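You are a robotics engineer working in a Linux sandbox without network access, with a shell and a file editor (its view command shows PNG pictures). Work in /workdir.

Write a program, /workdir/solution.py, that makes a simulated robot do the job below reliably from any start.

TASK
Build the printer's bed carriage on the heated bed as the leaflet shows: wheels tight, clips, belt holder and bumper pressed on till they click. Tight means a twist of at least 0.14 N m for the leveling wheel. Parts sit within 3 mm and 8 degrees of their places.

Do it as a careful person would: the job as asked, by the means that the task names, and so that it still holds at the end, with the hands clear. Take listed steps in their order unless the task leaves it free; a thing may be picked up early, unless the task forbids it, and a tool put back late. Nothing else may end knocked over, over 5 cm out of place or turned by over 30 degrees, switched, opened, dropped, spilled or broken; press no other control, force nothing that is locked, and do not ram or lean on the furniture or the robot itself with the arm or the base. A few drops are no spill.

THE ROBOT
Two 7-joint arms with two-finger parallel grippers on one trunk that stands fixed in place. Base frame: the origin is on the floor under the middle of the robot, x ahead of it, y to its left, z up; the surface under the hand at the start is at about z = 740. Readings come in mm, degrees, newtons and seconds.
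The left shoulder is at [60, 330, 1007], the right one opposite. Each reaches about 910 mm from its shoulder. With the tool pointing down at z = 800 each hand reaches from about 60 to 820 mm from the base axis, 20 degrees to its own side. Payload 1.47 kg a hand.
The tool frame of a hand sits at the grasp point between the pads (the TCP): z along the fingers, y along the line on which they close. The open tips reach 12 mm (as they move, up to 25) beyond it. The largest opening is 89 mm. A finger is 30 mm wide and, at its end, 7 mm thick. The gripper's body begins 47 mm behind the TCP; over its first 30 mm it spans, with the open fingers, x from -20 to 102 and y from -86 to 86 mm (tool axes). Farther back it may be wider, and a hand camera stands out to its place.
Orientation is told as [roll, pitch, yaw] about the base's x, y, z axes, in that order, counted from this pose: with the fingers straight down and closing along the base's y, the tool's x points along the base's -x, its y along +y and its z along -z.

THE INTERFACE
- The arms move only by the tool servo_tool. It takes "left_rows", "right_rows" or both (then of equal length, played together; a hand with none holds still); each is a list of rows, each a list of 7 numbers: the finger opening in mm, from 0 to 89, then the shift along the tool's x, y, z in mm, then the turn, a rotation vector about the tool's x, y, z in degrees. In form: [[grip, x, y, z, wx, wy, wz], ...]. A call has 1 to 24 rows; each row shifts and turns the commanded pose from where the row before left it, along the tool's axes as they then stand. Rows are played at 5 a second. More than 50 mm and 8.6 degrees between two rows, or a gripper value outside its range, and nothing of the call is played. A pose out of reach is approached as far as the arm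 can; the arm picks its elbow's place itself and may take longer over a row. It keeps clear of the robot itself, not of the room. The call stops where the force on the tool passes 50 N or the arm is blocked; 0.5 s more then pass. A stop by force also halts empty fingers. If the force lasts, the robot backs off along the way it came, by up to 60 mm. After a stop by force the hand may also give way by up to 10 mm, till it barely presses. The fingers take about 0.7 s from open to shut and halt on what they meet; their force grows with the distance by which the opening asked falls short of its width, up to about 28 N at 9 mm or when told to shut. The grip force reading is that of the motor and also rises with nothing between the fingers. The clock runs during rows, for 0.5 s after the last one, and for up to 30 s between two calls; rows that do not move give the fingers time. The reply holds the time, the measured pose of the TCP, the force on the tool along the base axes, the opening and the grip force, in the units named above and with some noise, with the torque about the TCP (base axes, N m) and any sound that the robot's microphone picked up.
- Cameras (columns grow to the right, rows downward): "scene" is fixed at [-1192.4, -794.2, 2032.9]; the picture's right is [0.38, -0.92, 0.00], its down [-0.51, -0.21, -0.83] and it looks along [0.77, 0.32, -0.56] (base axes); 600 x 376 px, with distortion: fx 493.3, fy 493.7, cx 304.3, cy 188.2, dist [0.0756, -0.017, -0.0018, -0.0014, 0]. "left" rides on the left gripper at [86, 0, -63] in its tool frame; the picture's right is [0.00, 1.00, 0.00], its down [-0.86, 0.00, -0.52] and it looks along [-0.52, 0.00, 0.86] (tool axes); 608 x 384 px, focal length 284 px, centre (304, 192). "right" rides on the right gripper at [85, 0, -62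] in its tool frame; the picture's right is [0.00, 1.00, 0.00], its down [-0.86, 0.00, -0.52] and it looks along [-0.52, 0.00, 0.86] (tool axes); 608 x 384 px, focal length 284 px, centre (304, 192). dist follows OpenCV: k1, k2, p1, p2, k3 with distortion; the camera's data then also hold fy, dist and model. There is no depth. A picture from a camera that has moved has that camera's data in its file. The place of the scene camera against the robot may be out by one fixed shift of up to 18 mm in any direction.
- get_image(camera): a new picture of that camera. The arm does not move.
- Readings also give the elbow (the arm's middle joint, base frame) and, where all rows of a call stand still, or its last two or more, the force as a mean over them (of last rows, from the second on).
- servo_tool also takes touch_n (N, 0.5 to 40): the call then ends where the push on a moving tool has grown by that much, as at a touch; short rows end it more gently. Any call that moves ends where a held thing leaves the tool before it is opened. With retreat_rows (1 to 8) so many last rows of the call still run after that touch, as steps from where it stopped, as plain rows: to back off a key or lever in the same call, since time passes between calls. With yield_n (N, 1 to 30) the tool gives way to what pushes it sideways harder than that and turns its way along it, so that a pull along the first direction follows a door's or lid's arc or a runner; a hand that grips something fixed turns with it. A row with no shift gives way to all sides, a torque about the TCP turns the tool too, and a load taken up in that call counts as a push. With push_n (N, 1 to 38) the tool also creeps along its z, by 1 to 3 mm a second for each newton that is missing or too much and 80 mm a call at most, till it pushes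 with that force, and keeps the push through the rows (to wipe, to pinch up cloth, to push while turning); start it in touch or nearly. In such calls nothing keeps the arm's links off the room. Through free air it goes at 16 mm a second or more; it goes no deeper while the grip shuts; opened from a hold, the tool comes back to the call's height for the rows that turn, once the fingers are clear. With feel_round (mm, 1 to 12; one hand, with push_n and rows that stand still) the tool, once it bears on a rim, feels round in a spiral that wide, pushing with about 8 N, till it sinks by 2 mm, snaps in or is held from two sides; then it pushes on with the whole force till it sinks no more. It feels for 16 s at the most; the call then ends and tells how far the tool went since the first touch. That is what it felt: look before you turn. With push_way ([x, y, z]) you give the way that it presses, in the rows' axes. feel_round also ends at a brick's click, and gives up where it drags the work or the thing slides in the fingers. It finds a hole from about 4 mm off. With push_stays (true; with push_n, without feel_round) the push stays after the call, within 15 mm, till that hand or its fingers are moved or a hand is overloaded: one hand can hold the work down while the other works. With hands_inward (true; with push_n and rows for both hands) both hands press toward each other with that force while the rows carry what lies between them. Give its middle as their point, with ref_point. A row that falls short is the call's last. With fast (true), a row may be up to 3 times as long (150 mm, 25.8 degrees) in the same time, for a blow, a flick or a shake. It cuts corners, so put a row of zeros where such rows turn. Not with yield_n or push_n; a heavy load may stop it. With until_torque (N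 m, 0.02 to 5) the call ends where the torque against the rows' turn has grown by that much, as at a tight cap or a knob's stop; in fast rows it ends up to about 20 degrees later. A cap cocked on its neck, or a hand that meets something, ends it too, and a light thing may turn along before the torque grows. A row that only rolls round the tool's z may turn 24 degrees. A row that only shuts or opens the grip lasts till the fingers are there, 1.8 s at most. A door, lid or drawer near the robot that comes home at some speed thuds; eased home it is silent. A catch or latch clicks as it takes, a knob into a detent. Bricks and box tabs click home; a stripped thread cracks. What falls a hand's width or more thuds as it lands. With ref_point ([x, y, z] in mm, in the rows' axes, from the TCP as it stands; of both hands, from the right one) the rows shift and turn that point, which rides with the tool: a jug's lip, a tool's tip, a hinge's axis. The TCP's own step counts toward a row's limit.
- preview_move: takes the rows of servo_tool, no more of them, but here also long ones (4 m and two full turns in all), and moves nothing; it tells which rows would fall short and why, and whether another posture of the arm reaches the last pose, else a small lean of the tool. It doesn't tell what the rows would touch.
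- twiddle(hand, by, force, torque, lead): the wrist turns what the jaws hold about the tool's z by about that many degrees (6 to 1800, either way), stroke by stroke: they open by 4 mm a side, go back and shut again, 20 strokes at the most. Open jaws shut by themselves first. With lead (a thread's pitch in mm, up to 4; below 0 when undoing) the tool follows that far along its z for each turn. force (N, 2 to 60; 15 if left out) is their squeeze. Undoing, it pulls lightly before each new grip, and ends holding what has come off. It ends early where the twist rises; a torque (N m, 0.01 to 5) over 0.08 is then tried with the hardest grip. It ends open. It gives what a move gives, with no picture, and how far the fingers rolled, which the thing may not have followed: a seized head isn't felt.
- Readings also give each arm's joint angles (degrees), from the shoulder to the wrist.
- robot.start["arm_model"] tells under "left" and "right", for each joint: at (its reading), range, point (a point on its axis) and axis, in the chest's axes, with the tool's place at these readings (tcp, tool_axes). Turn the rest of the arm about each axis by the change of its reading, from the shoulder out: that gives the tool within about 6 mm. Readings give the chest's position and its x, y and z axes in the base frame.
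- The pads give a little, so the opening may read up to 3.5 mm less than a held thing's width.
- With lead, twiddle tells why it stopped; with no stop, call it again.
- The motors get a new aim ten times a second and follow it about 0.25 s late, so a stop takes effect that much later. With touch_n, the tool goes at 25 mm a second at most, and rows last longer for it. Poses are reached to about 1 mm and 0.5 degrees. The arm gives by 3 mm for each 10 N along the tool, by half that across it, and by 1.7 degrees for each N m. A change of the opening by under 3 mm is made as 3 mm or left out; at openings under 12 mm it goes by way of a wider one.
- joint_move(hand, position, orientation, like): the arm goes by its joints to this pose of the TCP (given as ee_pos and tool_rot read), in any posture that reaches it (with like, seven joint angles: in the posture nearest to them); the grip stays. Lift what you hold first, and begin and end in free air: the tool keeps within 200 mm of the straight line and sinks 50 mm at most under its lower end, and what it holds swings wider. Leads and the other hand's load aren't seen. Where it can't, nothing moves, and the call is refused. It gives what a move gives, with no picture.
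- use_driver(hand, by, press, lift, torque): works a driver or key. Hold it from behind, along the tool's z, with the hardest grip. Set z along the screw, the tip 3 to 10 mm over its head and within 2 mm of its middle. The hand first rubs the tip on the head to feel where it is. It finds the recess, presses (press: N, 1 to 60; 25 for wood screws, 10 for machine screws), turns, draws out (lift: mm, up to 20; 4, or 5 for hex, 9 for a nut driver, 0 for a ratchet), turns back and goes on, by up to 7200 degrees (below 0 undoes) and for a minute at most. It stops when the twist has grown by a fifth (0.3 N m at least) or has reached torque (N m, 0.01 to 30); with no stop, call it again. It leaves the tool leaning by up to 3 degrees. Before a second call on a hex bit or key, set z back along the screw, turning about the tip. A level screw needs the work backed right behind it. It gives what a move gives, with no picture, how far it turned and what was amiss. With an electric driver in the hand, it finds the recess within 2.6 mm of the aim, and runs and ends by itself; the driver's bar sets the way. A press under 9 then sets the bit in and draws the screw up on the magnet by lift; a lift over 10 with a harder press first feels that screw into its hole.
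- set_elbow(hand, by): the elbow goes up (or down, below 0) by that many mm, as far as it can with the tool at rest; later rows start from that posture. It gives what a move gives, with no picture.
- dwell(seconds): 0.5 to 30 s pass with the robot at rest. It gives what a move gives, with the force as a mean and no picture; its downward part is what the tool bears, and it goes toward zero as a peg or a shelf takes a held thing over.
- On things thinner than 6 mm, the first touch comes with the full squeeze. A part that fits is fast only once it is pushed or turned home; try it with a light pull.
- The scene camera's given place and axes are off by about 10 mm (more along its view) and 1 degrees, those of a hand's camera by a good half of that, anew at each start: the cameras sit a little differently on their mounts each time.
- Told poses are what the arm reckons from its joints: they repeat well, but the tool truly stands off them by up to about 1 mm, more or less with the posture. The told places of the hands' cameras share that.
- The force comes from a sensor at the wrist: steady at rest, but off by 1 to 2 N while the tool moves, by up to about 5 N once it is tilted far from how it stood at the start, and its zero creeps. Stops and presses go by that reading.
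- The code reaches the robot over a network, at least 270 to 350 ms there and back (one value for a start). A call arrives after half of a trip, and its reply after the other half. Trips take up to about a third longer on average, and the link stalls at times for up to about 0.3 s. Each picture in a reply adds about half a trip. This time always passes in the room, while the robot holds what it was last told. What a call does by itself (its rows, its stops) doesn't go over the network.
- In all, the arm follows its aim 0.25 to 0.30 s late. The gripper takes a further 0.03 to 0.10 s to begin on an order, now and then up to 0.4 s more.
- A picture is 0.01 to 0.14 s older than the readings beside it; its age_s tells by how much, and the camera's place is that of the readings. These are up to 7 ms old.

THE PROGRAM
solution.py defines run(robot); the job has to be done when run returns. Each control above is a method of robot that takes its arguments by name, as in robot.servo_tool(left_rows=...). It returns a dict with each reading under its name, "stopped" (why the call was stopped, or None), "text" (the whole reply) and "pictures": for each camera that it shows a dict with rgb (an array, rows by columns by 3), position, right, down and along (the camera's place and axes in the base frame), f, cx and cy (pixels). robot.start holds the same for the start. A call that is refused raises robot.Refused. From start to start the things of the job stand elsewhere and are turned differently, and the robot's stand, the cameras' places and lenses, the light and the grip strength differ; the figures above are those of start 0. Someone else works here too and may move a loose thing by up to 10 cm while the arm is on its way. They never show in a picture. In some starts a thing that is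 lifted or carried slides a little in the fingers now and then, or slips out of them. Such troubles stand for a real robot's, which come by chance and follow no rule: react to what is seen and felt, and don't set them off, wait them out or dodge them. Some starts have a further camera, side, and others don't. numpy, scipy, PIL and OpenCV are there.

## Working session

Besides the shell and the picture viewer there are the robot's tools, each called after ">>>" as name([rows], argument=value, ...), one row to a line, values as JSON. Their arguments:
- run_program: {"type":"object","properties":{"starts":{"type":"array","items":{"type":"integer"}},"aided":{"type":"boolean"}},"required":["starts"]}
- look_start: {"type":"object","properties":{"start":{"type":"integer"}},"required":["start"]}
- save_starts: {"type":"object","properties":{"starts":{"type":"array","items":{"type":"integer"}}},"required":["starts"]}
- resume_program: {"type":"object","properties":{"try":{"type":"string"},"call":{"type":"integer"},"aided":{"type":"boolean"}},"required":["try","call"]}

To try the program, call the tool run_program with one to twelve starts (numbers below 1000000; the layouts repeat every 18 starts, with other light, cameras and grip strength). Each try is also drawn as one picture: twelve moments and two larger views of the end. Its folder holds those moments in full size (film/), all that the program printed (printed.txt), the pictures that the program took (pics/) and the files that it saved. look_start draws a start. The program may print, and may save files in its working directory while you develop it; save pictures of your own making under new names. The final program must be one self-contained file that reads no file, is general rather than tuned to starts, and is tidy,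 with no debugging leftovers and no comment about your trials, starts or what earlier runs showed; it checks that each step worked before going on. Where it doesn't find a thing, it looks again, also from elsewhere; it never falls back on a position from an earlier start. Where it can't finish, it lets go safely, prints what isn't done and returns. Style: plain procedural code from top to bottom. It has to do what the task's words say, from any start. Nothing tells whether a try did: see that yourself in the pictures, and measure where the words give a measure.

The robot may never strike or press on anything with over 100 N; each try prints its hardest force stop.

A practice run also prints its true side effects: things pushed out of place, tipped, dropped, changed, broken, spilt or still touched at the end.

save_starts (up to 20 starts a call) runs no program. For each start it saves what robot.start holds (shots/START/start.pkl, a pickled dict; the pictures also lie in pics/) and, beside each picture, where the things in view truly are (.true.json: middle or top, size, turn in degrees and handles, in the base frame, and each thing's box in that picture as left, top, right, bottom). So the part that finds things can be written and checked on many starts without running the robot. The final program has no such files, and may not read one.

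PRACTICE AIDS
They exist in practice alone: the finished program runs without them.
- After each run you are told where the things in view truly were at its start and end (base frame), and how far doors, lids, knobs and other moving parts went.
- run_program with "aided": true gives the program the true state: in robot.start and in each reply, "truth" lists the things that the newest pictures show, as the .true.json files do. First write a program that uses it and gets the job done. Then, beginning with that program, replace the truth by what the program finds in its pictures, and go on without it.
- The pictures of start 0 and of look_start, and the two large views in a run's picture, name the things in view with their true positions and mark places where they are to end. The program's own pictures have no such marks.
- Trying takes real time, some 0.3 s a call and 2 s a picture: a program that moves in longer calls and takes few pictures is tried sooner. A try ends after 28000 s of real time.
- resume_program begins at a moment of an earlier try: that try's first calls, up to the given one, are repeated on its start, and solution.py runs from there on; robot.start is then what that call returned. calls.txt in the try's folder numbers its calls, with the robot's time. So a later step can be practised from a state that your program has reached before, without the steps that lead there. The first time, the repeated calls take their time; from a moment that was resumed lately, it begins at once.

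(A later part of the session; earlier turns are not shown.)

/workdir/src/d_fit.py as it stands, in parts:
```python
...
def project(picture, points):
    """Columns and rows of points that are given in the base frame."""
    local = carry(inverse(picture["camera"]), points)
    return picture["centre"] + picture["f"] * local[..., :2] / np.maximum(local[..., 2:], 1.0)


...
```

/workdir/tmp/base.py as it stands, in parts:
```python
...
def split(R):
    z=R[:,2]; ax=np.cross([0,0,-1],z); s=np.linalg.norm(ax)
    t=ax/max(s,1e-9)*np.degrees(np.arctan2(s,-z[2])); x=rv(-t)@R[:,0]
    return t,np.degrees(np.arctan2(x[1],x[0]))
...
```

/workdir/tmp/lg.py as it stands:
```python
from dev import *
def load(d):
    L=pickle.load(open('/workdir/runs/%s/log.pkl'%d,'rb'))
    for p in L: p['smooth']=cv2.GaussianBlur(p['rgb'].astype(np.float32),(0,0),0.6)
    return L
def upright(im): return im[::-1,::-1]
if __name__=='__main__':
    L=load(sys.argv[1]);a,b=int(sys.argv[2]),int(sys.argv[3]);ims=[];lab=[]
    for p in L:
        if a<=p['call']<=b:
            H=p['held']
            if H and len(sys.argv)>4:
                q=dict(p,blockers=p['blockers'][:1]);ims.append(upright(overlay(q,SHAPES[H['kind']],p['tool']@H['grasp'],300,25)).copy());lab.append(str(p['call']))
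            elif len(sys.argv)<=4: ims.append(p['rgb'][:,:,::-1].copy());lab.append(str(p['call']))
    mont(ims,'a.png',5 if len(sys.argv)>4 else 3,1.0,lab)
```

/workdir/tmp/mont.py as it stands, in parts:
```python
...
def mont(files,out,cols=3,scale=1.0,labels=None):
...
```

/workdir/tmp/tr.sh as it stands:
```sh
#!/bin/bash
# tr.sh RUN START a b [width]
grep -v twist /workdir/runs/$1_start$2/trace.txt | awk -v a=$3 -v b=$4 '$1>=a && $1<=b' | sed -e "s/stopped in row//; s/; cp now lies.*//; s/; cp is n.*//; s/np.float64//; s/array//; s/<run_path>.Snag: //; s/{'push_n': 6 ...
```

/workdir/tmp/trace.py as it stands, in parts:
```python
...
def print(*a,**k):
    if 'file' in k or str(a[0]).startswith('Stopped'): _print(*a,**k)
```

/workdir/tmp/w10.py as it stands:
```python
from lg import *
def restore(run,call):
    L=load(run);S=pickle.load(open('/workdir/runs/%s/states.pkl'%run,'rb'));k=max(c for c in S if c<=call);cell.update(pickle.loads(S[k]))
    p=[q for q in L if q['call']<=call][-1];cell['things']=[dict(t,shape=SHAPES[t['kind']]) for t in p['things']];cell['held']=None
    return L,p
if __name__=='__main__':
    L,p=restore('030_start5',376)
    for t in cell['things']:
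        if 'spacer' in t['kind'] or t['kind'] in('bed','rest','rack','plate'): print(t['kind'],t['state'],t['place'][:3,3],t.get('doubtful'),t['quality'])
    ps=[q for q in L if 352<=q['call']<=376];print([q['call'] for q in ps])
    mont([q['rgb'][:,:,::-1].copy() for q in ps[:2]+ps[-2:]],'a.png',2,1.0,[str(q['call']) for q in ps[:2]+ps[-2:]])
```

>>> run_program(starts=[40,41,42,43,51,52,38,44,50,39], aided=true)

```text
start 40: the program ran to its end; ended at 1602 s after 764 calls; force stops 0; side effects: none; picture: runs/031_start40/film.png
truly, at the start (base frame, mm): terminal cover middle [384.0, 299.0, 748.0], turned -115.0 degrees; short spacer middle [402.0, -331.0, 747.0], turned -23.0 degrees; tall spacer middle [474.0, -233.0, 749.0], turned -97.0 degrees; tall spacer middle [573.0, -119.0, 749.0], turned -141.0 degrees; tall spacer middle [301.0, 23.0, 749.0], turned 98.0 degrees; carriage plate middle [533.0, 343.0, 770.0], turned -88.0 degrees; linear bearing middle [550.0, -195.0, 747.0], turned 79.0 degrees; linear bearing middle [484.0, -96.0, 747.0], turned 52.0 degrees; linear bearing middle [627.0, -183.0, 747.0], turned -123.0 degrees; leveling wheel middle [633.0, -100.0, 747.0], turned -89.0 degrees; leveling wheel middle [491.0, -172.0, 747.0], turned 129.0 degrees; leveling wheel middle [475.0, -315.0, 747.0], turned 22.0 degrees; leveling wheel middle [336.0, -238.0, 747.0], turned 142.0 degrees; bearing clip middle [317.0, 271.0, 748.0], turned -19.0 degrees; bearing clip middle [328.0, -63.0, 748.0], turned -121.0 degrees; bearing clip middle [304.0, 134.0, 748.0], turned -13.0 degrees
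truly, at the end (base frame, mm): terminal cover middle [584.0, 167.0, 757.0], turned -90.0 degrees; short spacer middle [578.0, 185.0, 759.0], turned 67.0 degrees; tall spacer middle [408.0, 184.0, 758.0], turned -84.0 degrees; tall spacer middle [407.0, 14.0, 758.0], turned 35.0 degrees; carriage plate middle [493.0, 100.0, 773.0], turned -90.0 degrees; linear bearing middle [459.0, 143.0, 780.0], turned 90.0 degrees; linear bearing middle [527.0, 141.0, 780.0], turned 90.0 degrees; linear bearing middle [493.0, 59.0, 781.0], turned -90.0 degrees; leveling wheel middle [577.0, 14.0, 778.0], turned -89.0 degrees; leveling wheel middle [577.0, 184.0, 778.0], turned 163.0 degrees; leveling wheel middle [407.0, 184.0, 778.0], turned 73.0 degrees; leveling wheel middle [407.0, 14.0, 778.0], turned 178.0 degrees; bearing clip middle [493.0, 58.0, 782.0], turned 90.0 degrees; bearing clip middle [459.0, 142.0, 782.0], turned -90.0 degrees; bearing clip middle [527.0, 142.0, 782.0], turned 90.0 degrees; belt holder middle [493.0, 100.0, 782.0], turned 90.0 degrees

start 41: the program ran to its end; ended at 1706 s after 806 calls; force stops 0; side effects: none; picture: runs/031_start41/film.png
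truly, at the start (base frame, mm): terminal cover middle [306.0, 411.0, 748.0], turned -39.0 degrees; short spacer middle [617.0, -231.0, 747.0], turned -125.0 degrees; tall spacer middle [284.0, -284.0, 749.0], turned -116.0 degrees; tall spacer middle [409.0, -121.0, 749.0], turned -174.0 degrees; tall spacer middle [294.0, -74.0, 749.0], turned -125.0 degrees; carriage plate middle [474.0, 394.0, 770.0], turned -72.0 degrees; linear bearing middle [485.0, -256.0, 747.0], turned -31.0 degrees; linear bearing middle [579.0, -124.0, 747.0], turned -94.0 degrees; linear bearing middle [532.0, -141.0, 747.0], turned -128.0 degrees; leveling wheel middle [475.0, -108.0, 747.0], turned -126.0 degrees; leveling wheel middle [608.0, -1.0, 747.0], turned -172.0 degrees; leveling wheel middle [324.0, -351.0, 747.0], turned 89.0 degrees; leveling wheel middle [451.0, -419.0, 747.0], turned -130.0 degrees; bearing clip middle [521.0, -196.0, 748.0], turned -117.0 degrees; bearing clip middle [288.0, -131.0, 748.0], turned -66.0 degrees; bearing clip middle [261.0, -198.0, 748.0], turned -93.0 degrees
truly, at the end (base frame, mm): terminal cover middle [533.0, 167.0, 757.0], turned -89.0 degrees; short spacer middle [527.0, 185.0, 759.0], turned -64.0 degrees; tall spacer middle [358.0, 185.0, 758.0], turned -85.0 degrees; tall spacer middle [358.0, 16.0, 758.0], turned -127.0 degrees; carriage plate middle [443.0, 100.0, 773.0], turned -90.0 degrees; linear bearing middle [443.0, 59.0, 781.0], turned 90.0 degrees; linear bearing middle [409.0, 142.0, 780.0], turned -90.0 degrees; linear bearing middle [478.0, 141.0, 780.0], turned -90.0 degrees; leveling wheel middle [527.0, 185.0, 778.0], turned -91.0 degrees; leveling wheel middle [527.0, 15.0, 778.0], turned 162.0 degrees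; leveling wheel middle [357.0, 185.0, 778.0], turned 149.0 degrees; leveling wheel middle [357.0, 15.0, 778.0], turned -58.0 degrees; bearing clip middle [477.0, 142.0, 782.0], turned -90.0 degrees; bearing clip middle [443.0, 58.0, 782.0], turned -90.0 degrees; bearing clip middle [409.0, 142.0, 782.0], turned -90.0 degrees; belt holder middle [443.0, 100.0, 782.0], turned 90.0 degrees

start 42: the program ran to its end; ended at 1505 s after 734 calls; force stops 0; side effects: none; picture: runs/031_start42/film.png
truly, at the start (base frame, mm): terminal cover middle [375.0, 216.0, 748.0], turned 99.0 degrees; short spacer middle [548.0, -274.0, 747.0], turned -147.0 degrees; tall spacer middle [622.0, -93.0, 749.0], turned 177.0 degrees; tall spacer middle [477.0, -229.0, 749.0], turned 55.0 degrees; tall spacer middle [397.0, -5.0, 749.0], turned -115.0 degrees; carriage plate middle [604.0, 438.0, 770.0], turned -68.0 degrees; linear bearing middle [393.0, -143.0, 747.0], turned -94.0 degrees; linear bearing middle [448.0, -273.0, 747.0], turned 103.0 degrees; linear bearing middle [658.0, -153.0, 747.0], turned 104.0 degrees; leveling wheel middle [363.0, 57.0, 747.0], turned 86.0 degrees; leveling wheel middle [625.0, -25.0, 747.0], turned -176.0 degrees; leveling wheel middle [547.0, -83.0, 747.0], turned 120.0 degrees; leveling wheel middle [756.0, -296.0, 747.0], turned -105.0 degrees; bearing clip middle [434.0, -228.0, 748.0], turned -4.0 degrees; bearing clip middle [601.0, -281.0, 748.0], turned -109.0 degrees; bearing clip middle [654.0, -210.0, 748.0], turned -161.0 degrees
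truly, at the end (base frame, mm): terminal cover middle [633.0, 216.0, 757.0], turned -91.0 degrees; short spacer middle [627.0, 234.0, 759.0], turned -31.0 degrees; tall spacer middle [458.0, 234.0, 758.0], turned 68.0 degrees; tall spacer middle [458.0, 64.0, 758.0], turned -100.0 degrees; carriage plate middle [543.0, 149.0, 773.0], turned -90.0 degrees; linear bearing middle [577.0, 190.0, 780.0], turned -90.0 degrees; linear bearing middle [509.0, 191.0, 780.0], turned -90.0 degrees; linear bearing middle [543.0, 108.0, 781.0], turned 90.0 degrees; leveling wheel middle [457.0, 64.0, 778.0], turned 109.0 degrees; leveling wheel middle [627.0, 234.0, 778.0], turned -156.0 degrees; leveling wheel middle [627.0, 64.0, 778.0], turned 134.0 degrees; leveling wheel middle [457.0, 234.0, 778.0], turned -45.0 degrees; bearing clip middle [509.0, 191.0, 782.0], turned 90.0 degrees; bearing clip middle [577.0, 191.0, 782.0], turned -89.0 degrees; bearing clip middle [543.0, 107.0, 782.0], turned -90.0 degrees; belt holder middle [543.0, 149.0, 782.0], turned -90.0 degrees

start 43: the program ran to its end; ended at 1892 s after 935 calls; force stops 1, the hardest at 50 N; side effects: none; picture: runs/031_start43/film.png
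truly, at the start (base frame, mm): terminal cover middle [257.0, 321.0, 748.0], turned -41.0 degrees; short spacer middle [250.0, 56.0, 747.0], turned -83.0 degrees; tall spacer middle [441.0, -270.0, 749.0], turned 133.0 degrees; tall spacer middle [262.0, -186.0, 749.0], turned -131.0 degrees; tall spacer middle [608.0, -118.0, 749.0], turned -155.0 degrees; carriage plate middle [505.0, 307.0, 770.0], turned -96.0 degrees; linear bearing middle [254.0, -322.0, 747.0], turned 80.0 degrees; linear bearing middle [294.0, -13.0, 747.0], turned 171.0 degrees; linear bearing middle [664.0, -268.0, 747.0], turned 144.0 degrees; leveling wheel middle [424.0, -120.0, 747.0], turned 42.0 degrees; leveling wheel middle [591.0, -291.0, 747.0], turned -22.0 degrees; leveling wheel middle [579.0, -188.0, 747.0], turned 97.0 degrees; leveling wheel middle [516.0, -318.0, 747.0], turned 19.0 degrees; bearing clip middle [546.0, -131.0, 748.0], turned -51.0 degrees; bearing clip middle [466.0, -188.0, 748.0], turned -159.0 degrees; bearing clip middle [292.0, -235.0, 748.0], turned 2.0 degrees
truly, at the end (base frame, mm): terminal cover middle [534.0, 116.0, 757.0], turned -90.0 degrees; short spacer middle [528.0, 135.0, 759.0], turned -97.0 degrees; tall spacer middle [358.0, -35.0, 758.0], turned 163.0 degrees; tall spacer middle [358.0, 134.0, 758.0], turned -94.0 degrees; tall spacer middle [528.0, -35.0, 758.0], turned -154.0 degrees; carriage plate middle [442.0, 49.0, 773.0], turned -90.0 degrees; linear bearing middle [409.0, 90.0, 781.0], turned 90.0 degrees; linear bearing middle [476.0, 90.0, 781.0], turned -90.0 degrees; linear bearing middle [442.0, 6.0, 781.0], turned 90.0 degrees; leveling wheel middle [528.0, 135.0, 778.0], turned 49.0 degrees; leveling wheel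 middle [358.0, 135.0, 778.0], turned 43.0 degrees; leveling wheel middle [528.0, -35.0, 778.0], turned 112.0 degrees; leveling wheel middle [358.0, -35.0, 778.0], turned 63.0 degrees; bearing clip middle [476.0, 91.0, 782.0], turned -90.0 degrees; bearing clip middle [442.0, 7.0, 782.0], turned -90.0 degrees; bearing clip middle [408.0, 91.0, 782.0], turned -90.0 degrees

start 51: the program ran to its end; ended at 1660 s after 796 calls; force stops 0; side effects: none; picture: runs/031_start51/film.png
truly, at the start (base frame, mm): terminal cover middle [422.0, 98.0, 748.0], turned 82.0 degrees; short spacer middle [585.0, -273.0, 747.0], turned -55.0 degrees; tall spacer middle [727.0, -248.0, 749.0], turned -167.0 degrees; tall spacer middle [751.0, -113.0, 749.0], turned 146.0 degrees; tall spacer middle [651.0, -165.0, 749.0], turned -3.0 degrees; carriage plate middle [645.0, 226.0, 770.0], turned -91.0 degrees; linear bearing middle [477.0, -380.0, 747.0], turned 79.0 degrees; linear bearing middle [730.0, -160.0, 747.0], turned -93.0 degrees; linear bearing middle [410.0, -382.0, 747.0], turned -125.0 degrees; leveling wheel middle [752.0, -338.0, 747.0], turned -118.0 degrees; leveling wheel middle [635.0, -488.0, 747.0], turned -129.0 degrees; leveling wheel middle [672.0, -277.0, 747.0], turned 14.0 degrees; leveling wheel middle [418.0, -441.0, 747.0], turned 120.0 degrees; bearing clip middle [587.0, -319.0, 748.0], turned -136.0 degrees; bearing clip middle [597.0, -159.0, 748.0], turned 80.0 degrees; bearing clip middle [426.0, -154.0, 748.0], turned 179.0 degrees
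truly, at the end (base frame, mm): terminal cover middle [684.0, 66.0, 757.0], turned -90.0 degrees; short spacer middle [678.0, 85.0, 759.0], turned -40.0 degrees; tall spacer middle [508.0, -86.0, 758.0], turned 178.0 degrees; tall spacer middle [508.0, 84.0, 758.0], turned 161.0 degrees; carriage plate middle [593.0, -2.0, 773.0], turned -90.0 degrees; linear bearing middle [627.0, 41.0, 781.0], turned 90.0 degrees; linear bearing middle [559.0, 41.0, 781.0], turned -90.0 degrees; linear bearing middle [592.0, -43.0, 781.0], turned -90.0 degrees; leveling wheel middle [508.0, 84.0, 778.0], turned -36.0 degrees; leveling wheel middle [678.0, -86.0, 778.0], turned -99.0 degrees; leveling wheel middle [678.0, 84.0, 778.0], turned 47.0 degrees; leveling wheel middle [508.0, -86.0, 778.0], turned 164.0 degrees; bearing clip middle [592.0, -44.0, 782.0], turned -90.0 degrees; bearing clip middle [627.0, 40.0, 782.0], turned 90.0 degrees; bearing clip middle [559.0, 40.0, 782.0], turned 90.0 degrees; belt holder middle [593.0, -2.0, 782.0], turned 90.0 degrees

start 52: the program ran to its end; ended at 1508 s after 728 calls; force stops 0; side effects: none; picture: runs/031_start52/film.png
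truly, at the start (base frame, mm): terminal cover middle [320.0, 186.0, 748.0], turned 164.0 degrees; short spacer middle [353.0, -55.0, 747.0], turned -119.0 degrees; tall spacer middle [387.0, -347.0, 749.0], turned -166.0 degrees; tall spacer middle [541.0, -267.0, 749.0], turned 147.0 degrees; tall spacer middle [772.0, -195.0, 749.0], turned -88.0 degrees; carriage plate middle [548.0, 322.0, 770.0], turned -99.0 degrees; linear bearing middle [566.0, -222.0, 747.0], turned 148.0 degrees; linear bearing middle [617.0, -139.0, 747.0], turned 5.0 degrees; linear bearing middle [679.0, -146.0, 747.0], turned 57.0 degrees; leveling wheel middle [602.0, -472.0, 747.0], turned -33.0 degrees; leveling wheel middle [348.0, -210.0, 747.0], turned -21.0 degrees; leveling wheel middle [508.0, -138.0, 747.0], turned 54.0 degrees; leveling wheel middle [561.0, -365.0, 747.0], turned 32.0 degrees; bearing clip middle [294.0, 27.0, 748.0], turned -12.0 degrees; bearing clip middle [334.0, -153.0, 748.0], turned 81.0 degrees; bearing clip middle [493.0, -298.0, 748.0], turned -100.0 degrees
truly, at the end (base frame, mm): terminal cover middle [583.0, 117.0, 757.0], turned -90.0 degrees; short spacer middle [577.0, 135.0, 759.0], turned 179.0 degrees; tall spacer middle [407.0, -36.0, 758.0], turned -121.0 degrees; tall spacer middle [578.0, -36.0, 758.0], turned 177.0 degrees; tall spacer middle [408.0, 134.0, 758.0], turned -43.0 degrees; carriage plate middle [491.0, 50.0, 773.0], turned -90.0 degrees; linear bearing middle [491.0, 7.0, 780.0], turned -90.0 degrees; linear bearing middle [525.0, 92.0, 780.0], turned 90.0 degrees; linear bearing middle [457.0, 92.0, 780.0], turned -90.0 degrees; leveling wheel middle [407.0, 134.0, 778.0], turned 43.0 degrees; leveling wheel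 middle [577.0, -36.0, 778.0], turned -34.0 degrees; leveling wheel middle [577.0, 134.0, 778.0], turned 88.0 degrees; leveling wheel middle [407.0, -36.0, 778.0], turned 75.0 degrees; bearing clip middle [457.0, 92.0, 782.0], turned -90.0 degrees; bearing clip middle [525.0, 92.0, 782.0], turned 90.0 degrees; bearing clip middle [491.0, 8.0, 782.0], turned -90.0 degrees

start 38: the program ran to its end; ended at 1605 s after 773 calls; force stops 0; side effects: none; picture: runs/031_start38/film.png
truly, at the start (base frame, mm): terminal cover middle [428.0, 174.0, 748.0], turned -157.0 degrees; short spacer middle [433.0, -181.0, 747.0], turned -42.0 degrees; tall spacer middle [727.0, -226.0, 749.0], turned 102.0 degrees; tall spacer middle [679.0, -238.0, 749.0], turned 18.0 degrees; tall spacer middle [800.0, -430.0, 749.0], turned -149.0 degrees; carriage plate middle [658.0, 246.0, 770.0], turned -107.0 degrees; linear bearing middle [768.0, -124.0, 747.0], turned 63.0 degrees; linear bearing middle [650.0, -360.0, 747.0], turned -67.0 degrees; linear bearing middle [581.0, -372.0, 747.0], turned -160.0 degrees; leveling wheel middle [385.0, -171.0, 747.0], turned -89.0 degrees; leveling wheel middle [703.0, -501.0, 747.0], turned 141.0 degrees; leveling wheel middle [642.0, -421.0, 747.0], turned 122.0 degrees; leveling wheel middle [789.0, -231.0, 747.0], turned 136.0 degrees; bearing clip middle [432.0, -451.0, 748.0], turned 117.0 degrees; bearing clip middle [431.0, -258.0, 748.0], turned -54.0 degrees; bearing clip middle [526.0, -523.0, 748.0], turned 12.0 degrees
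truly, at the end (base frame, mm): terminal cover middle [683.0, 17.0, 757.0], turned -90.0 degrees; short spacer middle [677.0, 34.0, 759.0], turned 17.0 degrees; tall spacer middle [677.0, -136.0, 758.0], turned 20.0 degrees; tall spacer middle [506.0, 34.0, 758.0], turned -88.0 degrees; carriage plate middle [591.0, -52.0, 773.0], turned -90.0 degrees; linear bearing middle [625.0, -10.0, 781.0], turned -90.0 degrees; linear bearing middle [557.0, -10.0, 781.0], turned 90.0 degrees; linear bearing middle [591.0, -94.0, 781.0], turned -90.0 degrees; leveling wheel middle [677.0, 34.0, 778.0], turned -61.0 degrees; leveling wheel middle [507.0, -136.0, 778.0], turned -171.0 degrees; leveling wheel middle [677.0, -136.0, 778.0], turned 152.0 degrees; leveling wheel middle [507.0, 34.0, 778.0], turned 168.0 degrees; bearing clip middle [625.0, -10.0, 782.0], turned 90.0 degrees; bearing clip middle [557.0, -10.0, 782.0], turned -90.0 degrees; bearing clip middle [591.0, -94.0, 782.0], turned 90.0 degrees; belt holder middle [591.0, -52.0, 782.0], turned 90.0 degrees

start 44: the program ran to its end; ended at 1678 s after 817 calls; force stops 0; side effects: none; picture: runs/031_start44/film.png
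truly, at the start (base frame, mm): terminal cover middle [427.0, -181.0, 748.0], turned 155.0 degrees; short spacer middle [617.0, -232.0, 747.0], turned 119.0 degrees; tall spacer middle [477.0, -428.0, 749.0], turned -93.0 degrees; tall spacer middle [392.0, -236.0, 749.0], turned -104.0 degrees; tall spacer middle [757.0, -91.0, 749.0], turned 130.0 degrees; carriage plate middle [661.0, 202.0, 770.0], turned -86.0 degrees; linear bearing middle [388.0, 2.0, 747.0], turned -14.0 degrees; linear bearing middle [605.0, -292.0, 747.0], turned -100.0 degrees; linear bearing middle [713.0, -425.0, 747.0], turned -1.0 degrees; leveling wheel middle [772.0, -168.0, 747.0], turned 115.0 degrees; leveling wheel middle [595.0, -543.0, 747.0], turned -107.0 degrees; leveling wheel middle [426.0, -334.0, 747.0], turned 89.0 degrees; leveling wheel middle [649.0, -466.0, 747.0], turned 75.0 degrees; bearing clip middle [545.0, -443.0, 748.0], turned -57.0 degrees; bearing clip middle [750.0, -321.0, 748.0], turned 26.0 degrees; bearing clip middle [411.0, -105.0, 748.0], turned 8.0 degrees
truly, at the end (base frame, mm): terminal cover middle [684.0, 17.0, 757.0], turned -89.0 degrees; short spacer middle [678.0, 35.0, 759.0], turned 178.0 degrees; tall spacer middle [508.0, 34.0, 758.0], turned -33.0 degrees; tall spacer middle [508.0, -135.0, 758.0], turned -88.0 degrees; tall spacer middle [678.0, -136.0, 758.0], turned 129.0 degrees; carriage plate middle [593.0, -50.0, 773.0], turned -90.0 degrees; linear bearing middle [628.0, -8.0, 781.0], turned 90.0 degrees; linear bearing middle [594.0, -92.0, 781.0], turned -90.0 degrees; linear bearing middle [560.0, -9.0, 780.0], turned 90.0 degrees; leveling wheel middle [678.0, 34.0, 778.0], turned 102.0 degrees; leveling wheel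 middle [508.0, 34.0, 778.0], turned -47.0 degrees; leveling wheel middle [678.0, -136.0, 778.0], turned 104.0 degrees; leveling wheel middle [508.0, -136.0, 778.0], turned 123.0 degrees; bearing clip middle [593.0, -92.0, 782.0], turned -90.0 degrees; bearing clip middle [559.0, -8.0, 782.0], turned 90.0 degrees; bearing clip middle [627.0, -8.0, 782.0], turned 90.0 degrees

start 50: the program ran to its end; ended at 1552 s after 776 calls; force stops 0; side effects: none; picture: runs/031_start50/film.png
truly, at the start (base frame, mm): terminal cover middle [660.0, 391.0, 748.0], turned -3.0 degrees; short spacer middle [682.0, -433.0, 747.0], turned -37.0 degrees; tall spacer middle [717.0, -157.0, 749.0], turned -125.0 degrees; tall spacer middle [621.0, -322.0, 749.0], turned -72.0 degrees; tall spacer middle [510.0, -350.0, 749.0], turned 90.0 degrees; carriage plate middle [648.0, 233.0, 770.0], turned -87.0 degrees; linear bearing middle [622.0, -433.0, 747.0], turned 92.0 degrees; linear bearing middle [675.0, -491.0, 747.0], turned -22.0 degrees; linear bearing middle [674.0, -309.0, 747.0], turned 151.0 degrees; leveling wheel middle [798.0, 40.0, 747.0], turned -126.0 degrees; leveling wheel middle [538.0, -469.0, 747.0], turned -117.0 degrees; leveling wheel middle [819.0, -261.0, 747.0], turned 170.0 degrees; leveling wheel middle [859.0, -409.0, 747.0], turned -98.0 degrees; bearing clip middle [478.0, -222.0, 748.0], turned -171.0 degrees; bearing clip middle [720.0, -259.0, 748.0], turned 115.0 degrees; bearing clip middle [472.0, -120.0, 748.0], turned -139.0 degrees
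truly, at the end (base frame, mm): terminal cover middle [734.0, 67.0, 757.0], turned -90.0 degrees; short spacer middle [728.0, 84.0, 759.0], turned 51.0 degrees; tall spacer middle [558.0, 85.0, 758.0], turned 135.0 degrees; carriage plate middle [642.0, -1.0, 773.0], turned -90.0 degrees; linear bearing middle [642.0, -44.0, 781.0], turned 90.0 degrees; linear bearing middle [677.0, 42.0, 781.0], turned -90.0 degrees; leveling wheel middle [728.0, 84.0, 778.0], turned -126.0 degrees; leveling wheel middle [727.0, -86.0, 778.0], turned -81.0 degrees; leveling wheel middle [557.0, -85.0, 778.0], turned -163.0 degrees; leveling wheel middle [558.0, 85.0, 778.0], turned -53.0 degrees; bearing clip middle [642.0, -43.0, 782.0], turned 89.0 degrees; bearing clip middle [609.0, 41.0, 782.0], turned 89.0 degrees; bearing clip middle [677.0, 41.0, 782.0], turned 90.0 degrees; belt holder middle [642.0, -1.0, 782.0], turned 90.0 degrees; end bumper middle [557.0, 0.0, 780.0], turned 53.0 degrees

start 39: the program ran to its end; ended at 1698 s after 799 calls; force stops 0; side effects: none; picture: runs/031_start39/film.png
truly, at the start (base frame, mm): terminal cover middle [533.0, 404.0, 748.0], turned -12.0 degrees; short spacer middle [762.0, -407.0, 747.0], turned 150.0 degrees; tall spacer middle [444.0, 52.0, 749.0], turned -143.0 degrees; tall spacer middle [808.0, -366.0, 749.0], turned 98.0 degrees; tall spacer middle [702.0, -89.0, 749.0], turned -14.0 degrees; carriage plate middle [696.0, 352.0, 770.0], turned -105.0 degrees; linear bearing middle [430.0, 177.0, 747.0], turned -49.0 degrees; linear bearing middle [773.0, -84.0, 747.0], turned 49.0 degrees; linear bearing middle [463.0, 120.0, 747.0], turned -86.0 degrees; leveling wheel middle [445.0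, -236.0, 747.0], turned 53.0 degrees; leveling wheel middle [647.0, -106.0, 747.0], turned 110.0 degrees; leveling wheel middle [648.0, -184.0, 747.0], turned 39.0 degrees; leveling wheel middle [688.0, -259.0, 747.0], turned -53.0 degrees; bearing clip middle [476.0, -70.0, 748.0], turned -43.0 degrees; bearing clip middle [745.0, -134.0, 748.0], turned -57.0 degrees; bearing clip middle [543.0, -371.0, 748.0], turned 135.0 degrees
truly, at the end (base frame, mm): terminal cover middle [734.0, 168.0, 757.0], turned -90.0 degrees; short spacer middle [728.0, 185.0, 759.0], turned 150.0 degrees; tall spacer middle [558.0, 14.0, 758.0], turned -143.0 degrees; tall spacer middle [558.0, 185.0, 758.0], turned 144.0 degrees; tall spacer middle [728.0, 15.0, 758.0], turned -14.0 degrees; carriage plate middle [644.0, 101.0, 773.0], turned -90.0 degrees; linear bearing middle [644.0, 58.0, 781.0], turned -90.0 degrees; linear bearing middle [610.0, 144.0, 781.0], turned 90.0 degrees; linear bearing middle [678.0, 144.0, 780.0], turned -90.0 degrees; leveling wheel middle [558.0, 15.0, 778.0], turned 71.0 degrees; leveling wheel middle [728.0, 185.0, 778.0], turned 120.0 degrees; leveling wheel middle [728.0, 15.0, 778.0], turned 50.0 degrees; leveling wheel middle [558.0, 185.0, 778.0], turned -5.0 degrees; bearing clip middle [678.0, 143.0, 782.0], turned 90.0 degrees; bearing clip middle [644.0, 59.0, 782.0], turned -90.0 degrees; bearing clip middle [610.0, 143.0, 782.0], turned 90.0 degrees
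```

```bash
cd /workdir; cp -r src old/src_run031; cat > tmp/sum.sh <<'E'
#!/bin/bash
# sum.sh RUN : one line per start plus troubles
for d in /workdir/runs/$1_start*; do t=$d/trace.txt
echo "${d##*/} steps $(grep -c '== ' $t) snaps $(grep -c 'snap' $t) tight $(python3 - $t <<'P'
import sys,re
out=[];last=None
for l in open(sys.argv[1]):
    if ' twist ' in l: last=l.split('twist ')[1].split()[0]
    if '== ' in l and last: out.append(last);last=None
print(' '.join(out))
P
) $(cat $d/printed.txt | head -3)"
grep -E "RECOVER|left the tool|stray|crack|thud|force on the tool pass|blocked|SLID" $t | cut -c1-${2:-170} | sed 's/<run_path>.Snag: //' | head -${3:-12}; done
E
chmod +x tmp/sum.sh; tmp/sum.sh 031
```

```text
031_start38 steps 18 snaps 5 tight 0.26 0.52 0.46 0.51 
 444  991    > r [ 596.2 -254.7  806.8] F [0.9 0.2 0.2] w 0.0 {} stopped in row 10 (right hand): the held thing left the tool; cp is now the measured one
 444  991 RECOVER the right hand was stopped on its way
031_start39 steps 18 snaps 5 tight 0.58 0.48 0.25 0.26 
031_start40 steps 18 snaps 5 tight 0.25 0.54 0.55 0.49 
 101  238 RECOVER the tall spacer is not where it was
031_start41 steps 18 snaps 5 tight 0.27 0.26 0.24 0.55 
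 699 1487 stray bumper 0.16 [  60. -114.    4.] 1 TRUE  spacer [23.4 29.9  5. ] y166.0 t0
031_start42 steps 18 snaps 5 tight 0.24 0.51 0.25 0.39 
  58  145 RECOVER the cover is not where it was
031_start43 steps 18 snaps 5 tight 0.25 0.37 0.24 0.24 
 137  303 RECOVER the tall spacer is not where it was
 151  334    > r [255.5 -79.7 784.4] F [-0.1  0.5  0.2] w 0.0 {'touch_n': 5} stopped in row 4 (right hand): the held thing left the tool; cp is now the measured one
 152  334 SLID tall spacer [ 0.  -0.7 16.9] yaw 4 tilt 0 0 w 0.0
 152  334 RECOVER the right hand does not hold the part
 547 1172    > r [ 664.2 -266.8  854.2] F [0.  0.4 0.1] w 0.0 {} stopped in row 4 (right hand): the held thing left the tool; cp is now the measured one
 547 1172 RECOVER the right hand was stopped on its way
 852 1739    > l [307.5 212.  770.8] F [ 0.3 -1.3 -0.7] w 18.9 {} stopped in row 1 (left hand): the force on the tool passed its limit at 50 N (the readings are from afte
 854 1742    > l [369.8 136.  835.6] F [ 0.3 -1.2 -0.7] w 0.0 {} stopped in row 9 (left hand): the held thing left the tool; cp is now the measured one
 854 1742 RECOVER the left hand was stopped on its way
031_start44 steps 18 snaps 5 tight 0.24 0.26 0.24 0.70 
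 654 1368    > r [ 734.1 -312.5  838.5] F [0.2 0.6 0.2] w 0.0 {} stopped in row 6 (right hand): the held thing left the tool; cp is now the measured one
 654 1368 RECOVER the right hand was stopped on its way
 668 1398    > r [ 615.7 -263.   800.4] F [0.3 0.5 0.4] w 0.0 {} stopped in row 10 (right hand): the held thing left the tool; cp is now the measured one
 668 1398 RECOVER the right hand was stopped on its way
 681 1426    > r [ 539.7 -163.2  836.5] F [0.4 1.  0.1] w 0.0 {} stopped in row 12 (right hand): the held thing left the tool; cp is now the measured one
 681 1426 RECOVER the right hand was stopped on its way
031_start50 steps 18 snaps 5 tight 0.55 0.24 0.32 0.27 
031_start51 steps 18 snaps 5 tight 0.24 0.49 0.50 0.25 
  78  202 RECOVER the cover is not where it was
 679 1455 SLID clip [-0.2 -1.   3.1] yaw -0 tilt 0 0 w 29.6
 685 1470 SLID clip [-0.2 -1.3  3.2] yaw -1 tilt 0 1 w 29.6
 690 1484 RECOVER the clip does not go in
 697 1497 SLID clip [ 0.6 -0.2  3.2] yaw -0 tilt 0 0 w 29.6
031_start52 steps 18 snaps 5 tight 0.24 0.24 0.72 0.46 
```

```bash
cd /workdir && echo 44; tmp/tr.sh 031 44 640 712 150 | grep -v "measure plate"; echo 43; tmp/tr.sh 031 43 836 935 190| grep -v "measure plate"; echo 41; grep found runs/031_start*/trace.txt | cut -c1-100; tmp/tr.sh 031 41 680 790 150 | head -24
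```

```text
44
 642 1346 > r [592.7 -89.9 817.1] F [-8.4 -4.3 29.8] w 0.0 {} heard: snap
 643 1348 == clip [-34.3 42. ]
 643 1348 plan right RELAY [ 745.3 -310.3 748. ] [ 600. -234. 748.] lean 0/0 cost 10.9
 645 1354 measure clip (([-0.2, 1. , -0. ]), (-2.4)) TRUE ng clip [ 0.1 -1.8 0. ] y26.0 t90
 652 1366 held w 29.5
 654 1368 > r [ 734.1 -312.5 838.5] F [0.2 0.6 0.2] w 0.0 {} 6 the held thing left the tool
 654 1368 RECOVER the right hand was stopped on its way
 658 1376 plan right RELAY [ 738.1 -304.4 748. ] [ 395.5 -179.5 748. ] lean 5/5 cost 11.1
 660 1383 measure clip (([-0.1, 0.3, -0. ]), (-0.4)) TRUE ng clip [ 1. -1.4 0. ] y38.0 t90
 666 1394 held w 30.0
 668 1398 > r [ 615.7 -263. 800.4] F [0.3 0.5 0.4] w 0.0 {} 10 the held thing left the tool
 668 1398 RECOVER the right hand was stopped on its way
 672 1406 plan right RELAY [ 657.8 -272.7 748. ] [405. -5. 740.] lean -25/65 cost 8.9
 674 1413 measure clip (([-0.1, 1.1, -0. ]), (-3.2)) TRUE ng clip [ 0.2 -0. 0. ] y42.0 t90
 679 1422 held w 30.0
 681 1426 > r [ 539.7 -163.2 836.5] F [0.4 1. 0.1] w 0.0 {} 12 the held thing left the tool
 681 1426 RECOVER the right hand was stopped on its way
 685 1433 plan right RELAY [ 590.3 -193.3 762. ] [ 395.5 -179.5 748. ] lean -30/60 cost 12.8
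 687 1444 measure clip (([-0.5, 2.6, 0. ]), (-2.2)) TRUE ng clip [ 1.2 -2.3 -0. ] y20.0 t180
 691 1451 held w 30.0
 696 1464 > r [ 388.7 -175.1 766.1] F [ 0.3 -1.8 2.1] w 30.0 T3 12 touch
 697 1464 kept clip [-1.1 0.7 0.1] yaw -1 tilt 180 90 w 30.0
 700 1469 plan right RELAY [ 395.5 -179.5 748. ] [405. -95. 740.] lean -30/60 cost 6.1
 702 1473 measure clip (([-0. , 0.7, -0. ]), (-0.6)) TRUE ng clip [ 0.1 -0.6 0. ] y60.0 t90
 706 1481 held w 29.5
 711 1493 > r [382.1 -95.2 767.8] F [ 0.2 -1.4 1.4] w 29.5 T3 11 touch
 712 1493 kept clip [-0.6 -0.1 0.1] yaw -1 tilt 90 0 w 29.5
43
 837 1715 measure bumper (([-0.2, 0.8, 1. ]), (-0.0)) TRUE bearing [50.8 39.9 -0.1] y90.0 t7
 840 1722 > l [357.2 49.2 814.5] F [ 0.1 -1. 0.5] w 0.0 T4.0 13 touch
 844 1726 > l [357.1 49. 812.9] F [-4.9 3.5 20.8] w 0.0 {} heard: snap
 845 1728 == holder [0. 0.]
 845 1728 plan left seat [306.1 213.7 740. ] [442.4 49.3 771.1] lean -5/-5 cost 0.8
 847 1732 measure holder (([ 0.9, -0.6, -0. ]), (-0.1)) TRUE spacer [ 51. -79.2 8. ] y-94.0 t0
 852 1739 > l [307.5 212. 770.8] F [ 0.3 -1.3 -0.7] w 18.9 {} 1 the force on the tool passed its limit at 50 N (the readings are from after the stop)
 852 1739 held w 18.9
 854 1742 > l [369.8 136. 835.6] F [ 0.3 -1.2 -0.7] w 0.0 {} 9 the held thing left the tool
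 854 1742 RECOVER the left hand was stopped on its way
 858 1750 plan left RELAY [407.3 202.8 749. ] [ 450. -130. 749.] lean 0/0 cost 16.2
 860 1757 measure holder (([0.3, 0.2, 0. ]), (-1.4)) TRUE spacer [-57.9 -63.5 9. ] y-94.0 t0
 864 1764 held w 30.1
 869 1776 > l [ 450.5 -134.9 773.8] F [ 0.3 -1.3 0.2] w 30.1 T3 10 touch
 873 1781 plan right RELAY [ 450. -130. 749.] [ 450. -140. 740.] lean 60/-30 cost 9.4
 880 1800 measure holder (([ 1.3, -0.8, -0. ]), (0.8)) TRUE spacer [ 76.5 105.8 9. ] y-154.0 t0
 887 1810 held w 30.1
 895 1827 > r [ 459.1 -156.1 769.2] F [-0.6 0.8 0. ] w 30.1 T3 12 touch
 899 1832 plan right seat [ 450. -140. 740.] [442.4 49.3 771.1] lean 0/0 cost 0.5
 901 1836 measure holder (([0.4, 0.5, 0. ]), (-1.4)) TRUE spacer [ 77.6 104.5 8. ] y-154.0 t0
 906 1845 held w 18.0
 914 1856 > r [443.7 50. 807.4] F [-0.7 0.6 0.5] w 18.0 T4.0 10 touch
 915 1862 > r [441.1 48.3 801.4] F [-0.4 0.3 0.9] w 18.0 FEEL went: [-2.4, -2.0, -5.8] 3 it sank and bears again, or is held from two sides; cp is
 915 1862 enter True [-1.7 -1.4 0.8]
 919 1866 measure holder (([-1.6, -1. , -0.3]), (-0.0)) TRUE e plate [ 0.7 0.6 -7.8] y-90.0 t0
 925 1877 > r [443. 49.2 817.7] F [-0.4 0.3 0.2] w 0.0 T4.0 10 touch
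 931 1883 > r [444.2 49.4 816.7] F [-7.3 -6.5 31. ] w 0.0 {} heard: snap
 935 1892 END
41
runs/031_start38/trace.txt:  54  128 found [592.3 -50.  749. ] {}
runs/031_start39/trace.txt:  54  136 found [642.   99.6 749. ] {}
runs/031_start40/trace.txt:  56  135 found [492.3  99.  749. ] {}
runs/031_start41/trace.txt:  61  159 found [441.6  99.9 749. ] {}
runs/031_start42/trace.txt:  54  127 found [541.8 150.  749. ] {}
runs/031_start43/trace.txt:  58  136 found [441.7  49.8 749. ] {}
runs/031_start44/trace.txt:  73  185 found [591.4 -50.9 749. ] {}
runs/031_start50/trace.txt:  54  131 found [642.3  -0.7 749. ] {}
runs/031_start51/trace.txt:  73  189 found [591.   -0.7 749. ] {}
runs/031_start52/trace.txt:  56  131 found [492.3  50.  749. ] {}
 683 1458 > r [408.3 143.2 817.7] F [-4.7 -7.5 25.2] w 0.0 {} heard: snap
 684 1460 == bumper [-85. 0.]
 699 1487 stray bumper 0.16 [ 60. -114. 4.] 1 TRUE spacer [23.4 29.9 5. ] y166.0 t0
 727 1566 plan left RELAY [263.3 486.7 740. ] [345. 295. 740.] lean -10/-10 cost 4.2
 729 1575 measure bumper (([-0.3, -0.2, 0. ]), (-0.0)) TRUE spacer [ 94. -300.5 9. ] y-85.0 t0
 736 1585 held w 16.1
 742 1597 > l [339.9 294.6 769.7] F [-0.3 -0.8 -0.9] w 16.1 T3 10 touch
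 746 1602 plan left seat [345. 295. 740.] [357.2 101.4 771.2] lean 0/-0 cost 0.4
 748 1604 measure bumper (([ 0., -0., 0.]), (0.0)) TRUE spacer [ 12. -109. 9.] y-85.0 t0
 752 1611 held w 16.1
 755 1616 measure plate (([-0.1, 0.2, 0.1]), (0.0)) TRUE e plate [-0.1 -0.5 -0. ] y-90.0 t0
 757 1621 > l [356.4 102.2 806.4] F [-0.2 -0.8 -1. ] w 16.1 T4.0 12 touch
 758 1624 > l [356. 102.3 801.3] F [-0.8 -0.5 0.7] w 16.1 FEEL went: [-0.5, 0.3, -5.2] 3 it sank and bears again, or is held from two sides
 758 1624 enter True [-0.9 0.6 1.2]
 762 1628 measure bumper (([-0.5, 0.7, 0.6]), (0.0)) TRUE bearing [51.4 40.8 -0.9] y-90.0 t8
 768 1639 > l [357.1 101.4 814.5] F [-0.5 -0.8 -0.3] w 0.0 T4.0 12 touch
 773 1645 > l [357.4 100.8 812.7] F [-7.6 3.1 27.9] w 0.0 {} heard: snap
 774 1647 == holder [0. 0.]
 774 1647 plan left seat [274. 213.1 740. ] [442.1 101.5 771.3] lean -20/-20 cost 1.5
 776 1652 measure holder (([0.7, 0.3, 0. ]), (-0.1)) TRUE spacer [ 83.2 -27.4 8. ] y-85.0 t0
 781 1660 held w 17.9
 785 1668 measure plate (([ 0.6, -0.2, -0. ]), (0.0)) TRUE e plate [ 0.4 -0.3 -0. ] y-90.0 t0
 790 1677 > l [442.8 96.9 805.1] F [-0.8 -0.8 -0.6] w 17.9 T4.0 15 touch
 790 1677 enter True [0.1 0.3 1. ]
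```

```bash
cd /workdir && sed -n '847,854p' runs/031_start43/calls.txt | cut -c1-260; cd tmp; python3 - <<'E'
from w10 import *
L=load('031_start43');ps=[p for p in L if 846<=p['call']<=858];print([p['call'] for p in ps])
ims=[p['rgb'][:,:,::-1].copy() for p in ps];lab=[str(p['call']) for p in ps]
L=load('031_start41');prev=None
for i,p in enumerate(L):
    b=[t['place'][:3,3].round().tolist() for t in p['things'] if t['kind']=='bumper']
    if b!=prev:
        print(i,p['call'],b)
        if not b and prev: ims.append(L[i-1]['rgb'][:,:,::-1].copy());lab.append('41:%d'%L[i-1]['call']);print(project(L[i-1],np.array(prev[0])+(0,0,8)))
    prev=b
mont(ims,'a.png',2,1.0,lab)
E
```

```text
847 1731.8 s get_image
848 1733.5 s servo_tool
849 1736.1 s servo_tool
850 1737.2 s servo_tool
851 1738.2 s servo_tool
852 1739.3 s servo_tool
853 1739.6 s get_image
854 1742.3 s servo_tool
[847, 853, 858]
0 8 []
18 59 [[263.0, 487.0, 740.0]]
41 182 []
[499.45 347.22]
112 729 [[263.0, 487.0, 740.0]]
113 737 []
[311.58 187.87]
115 748 [[345.0, 295.0, 740.0]]
116 753 []
[312.47 210.97]
118 762 [[357.0, 102.0, 771.0]]
```

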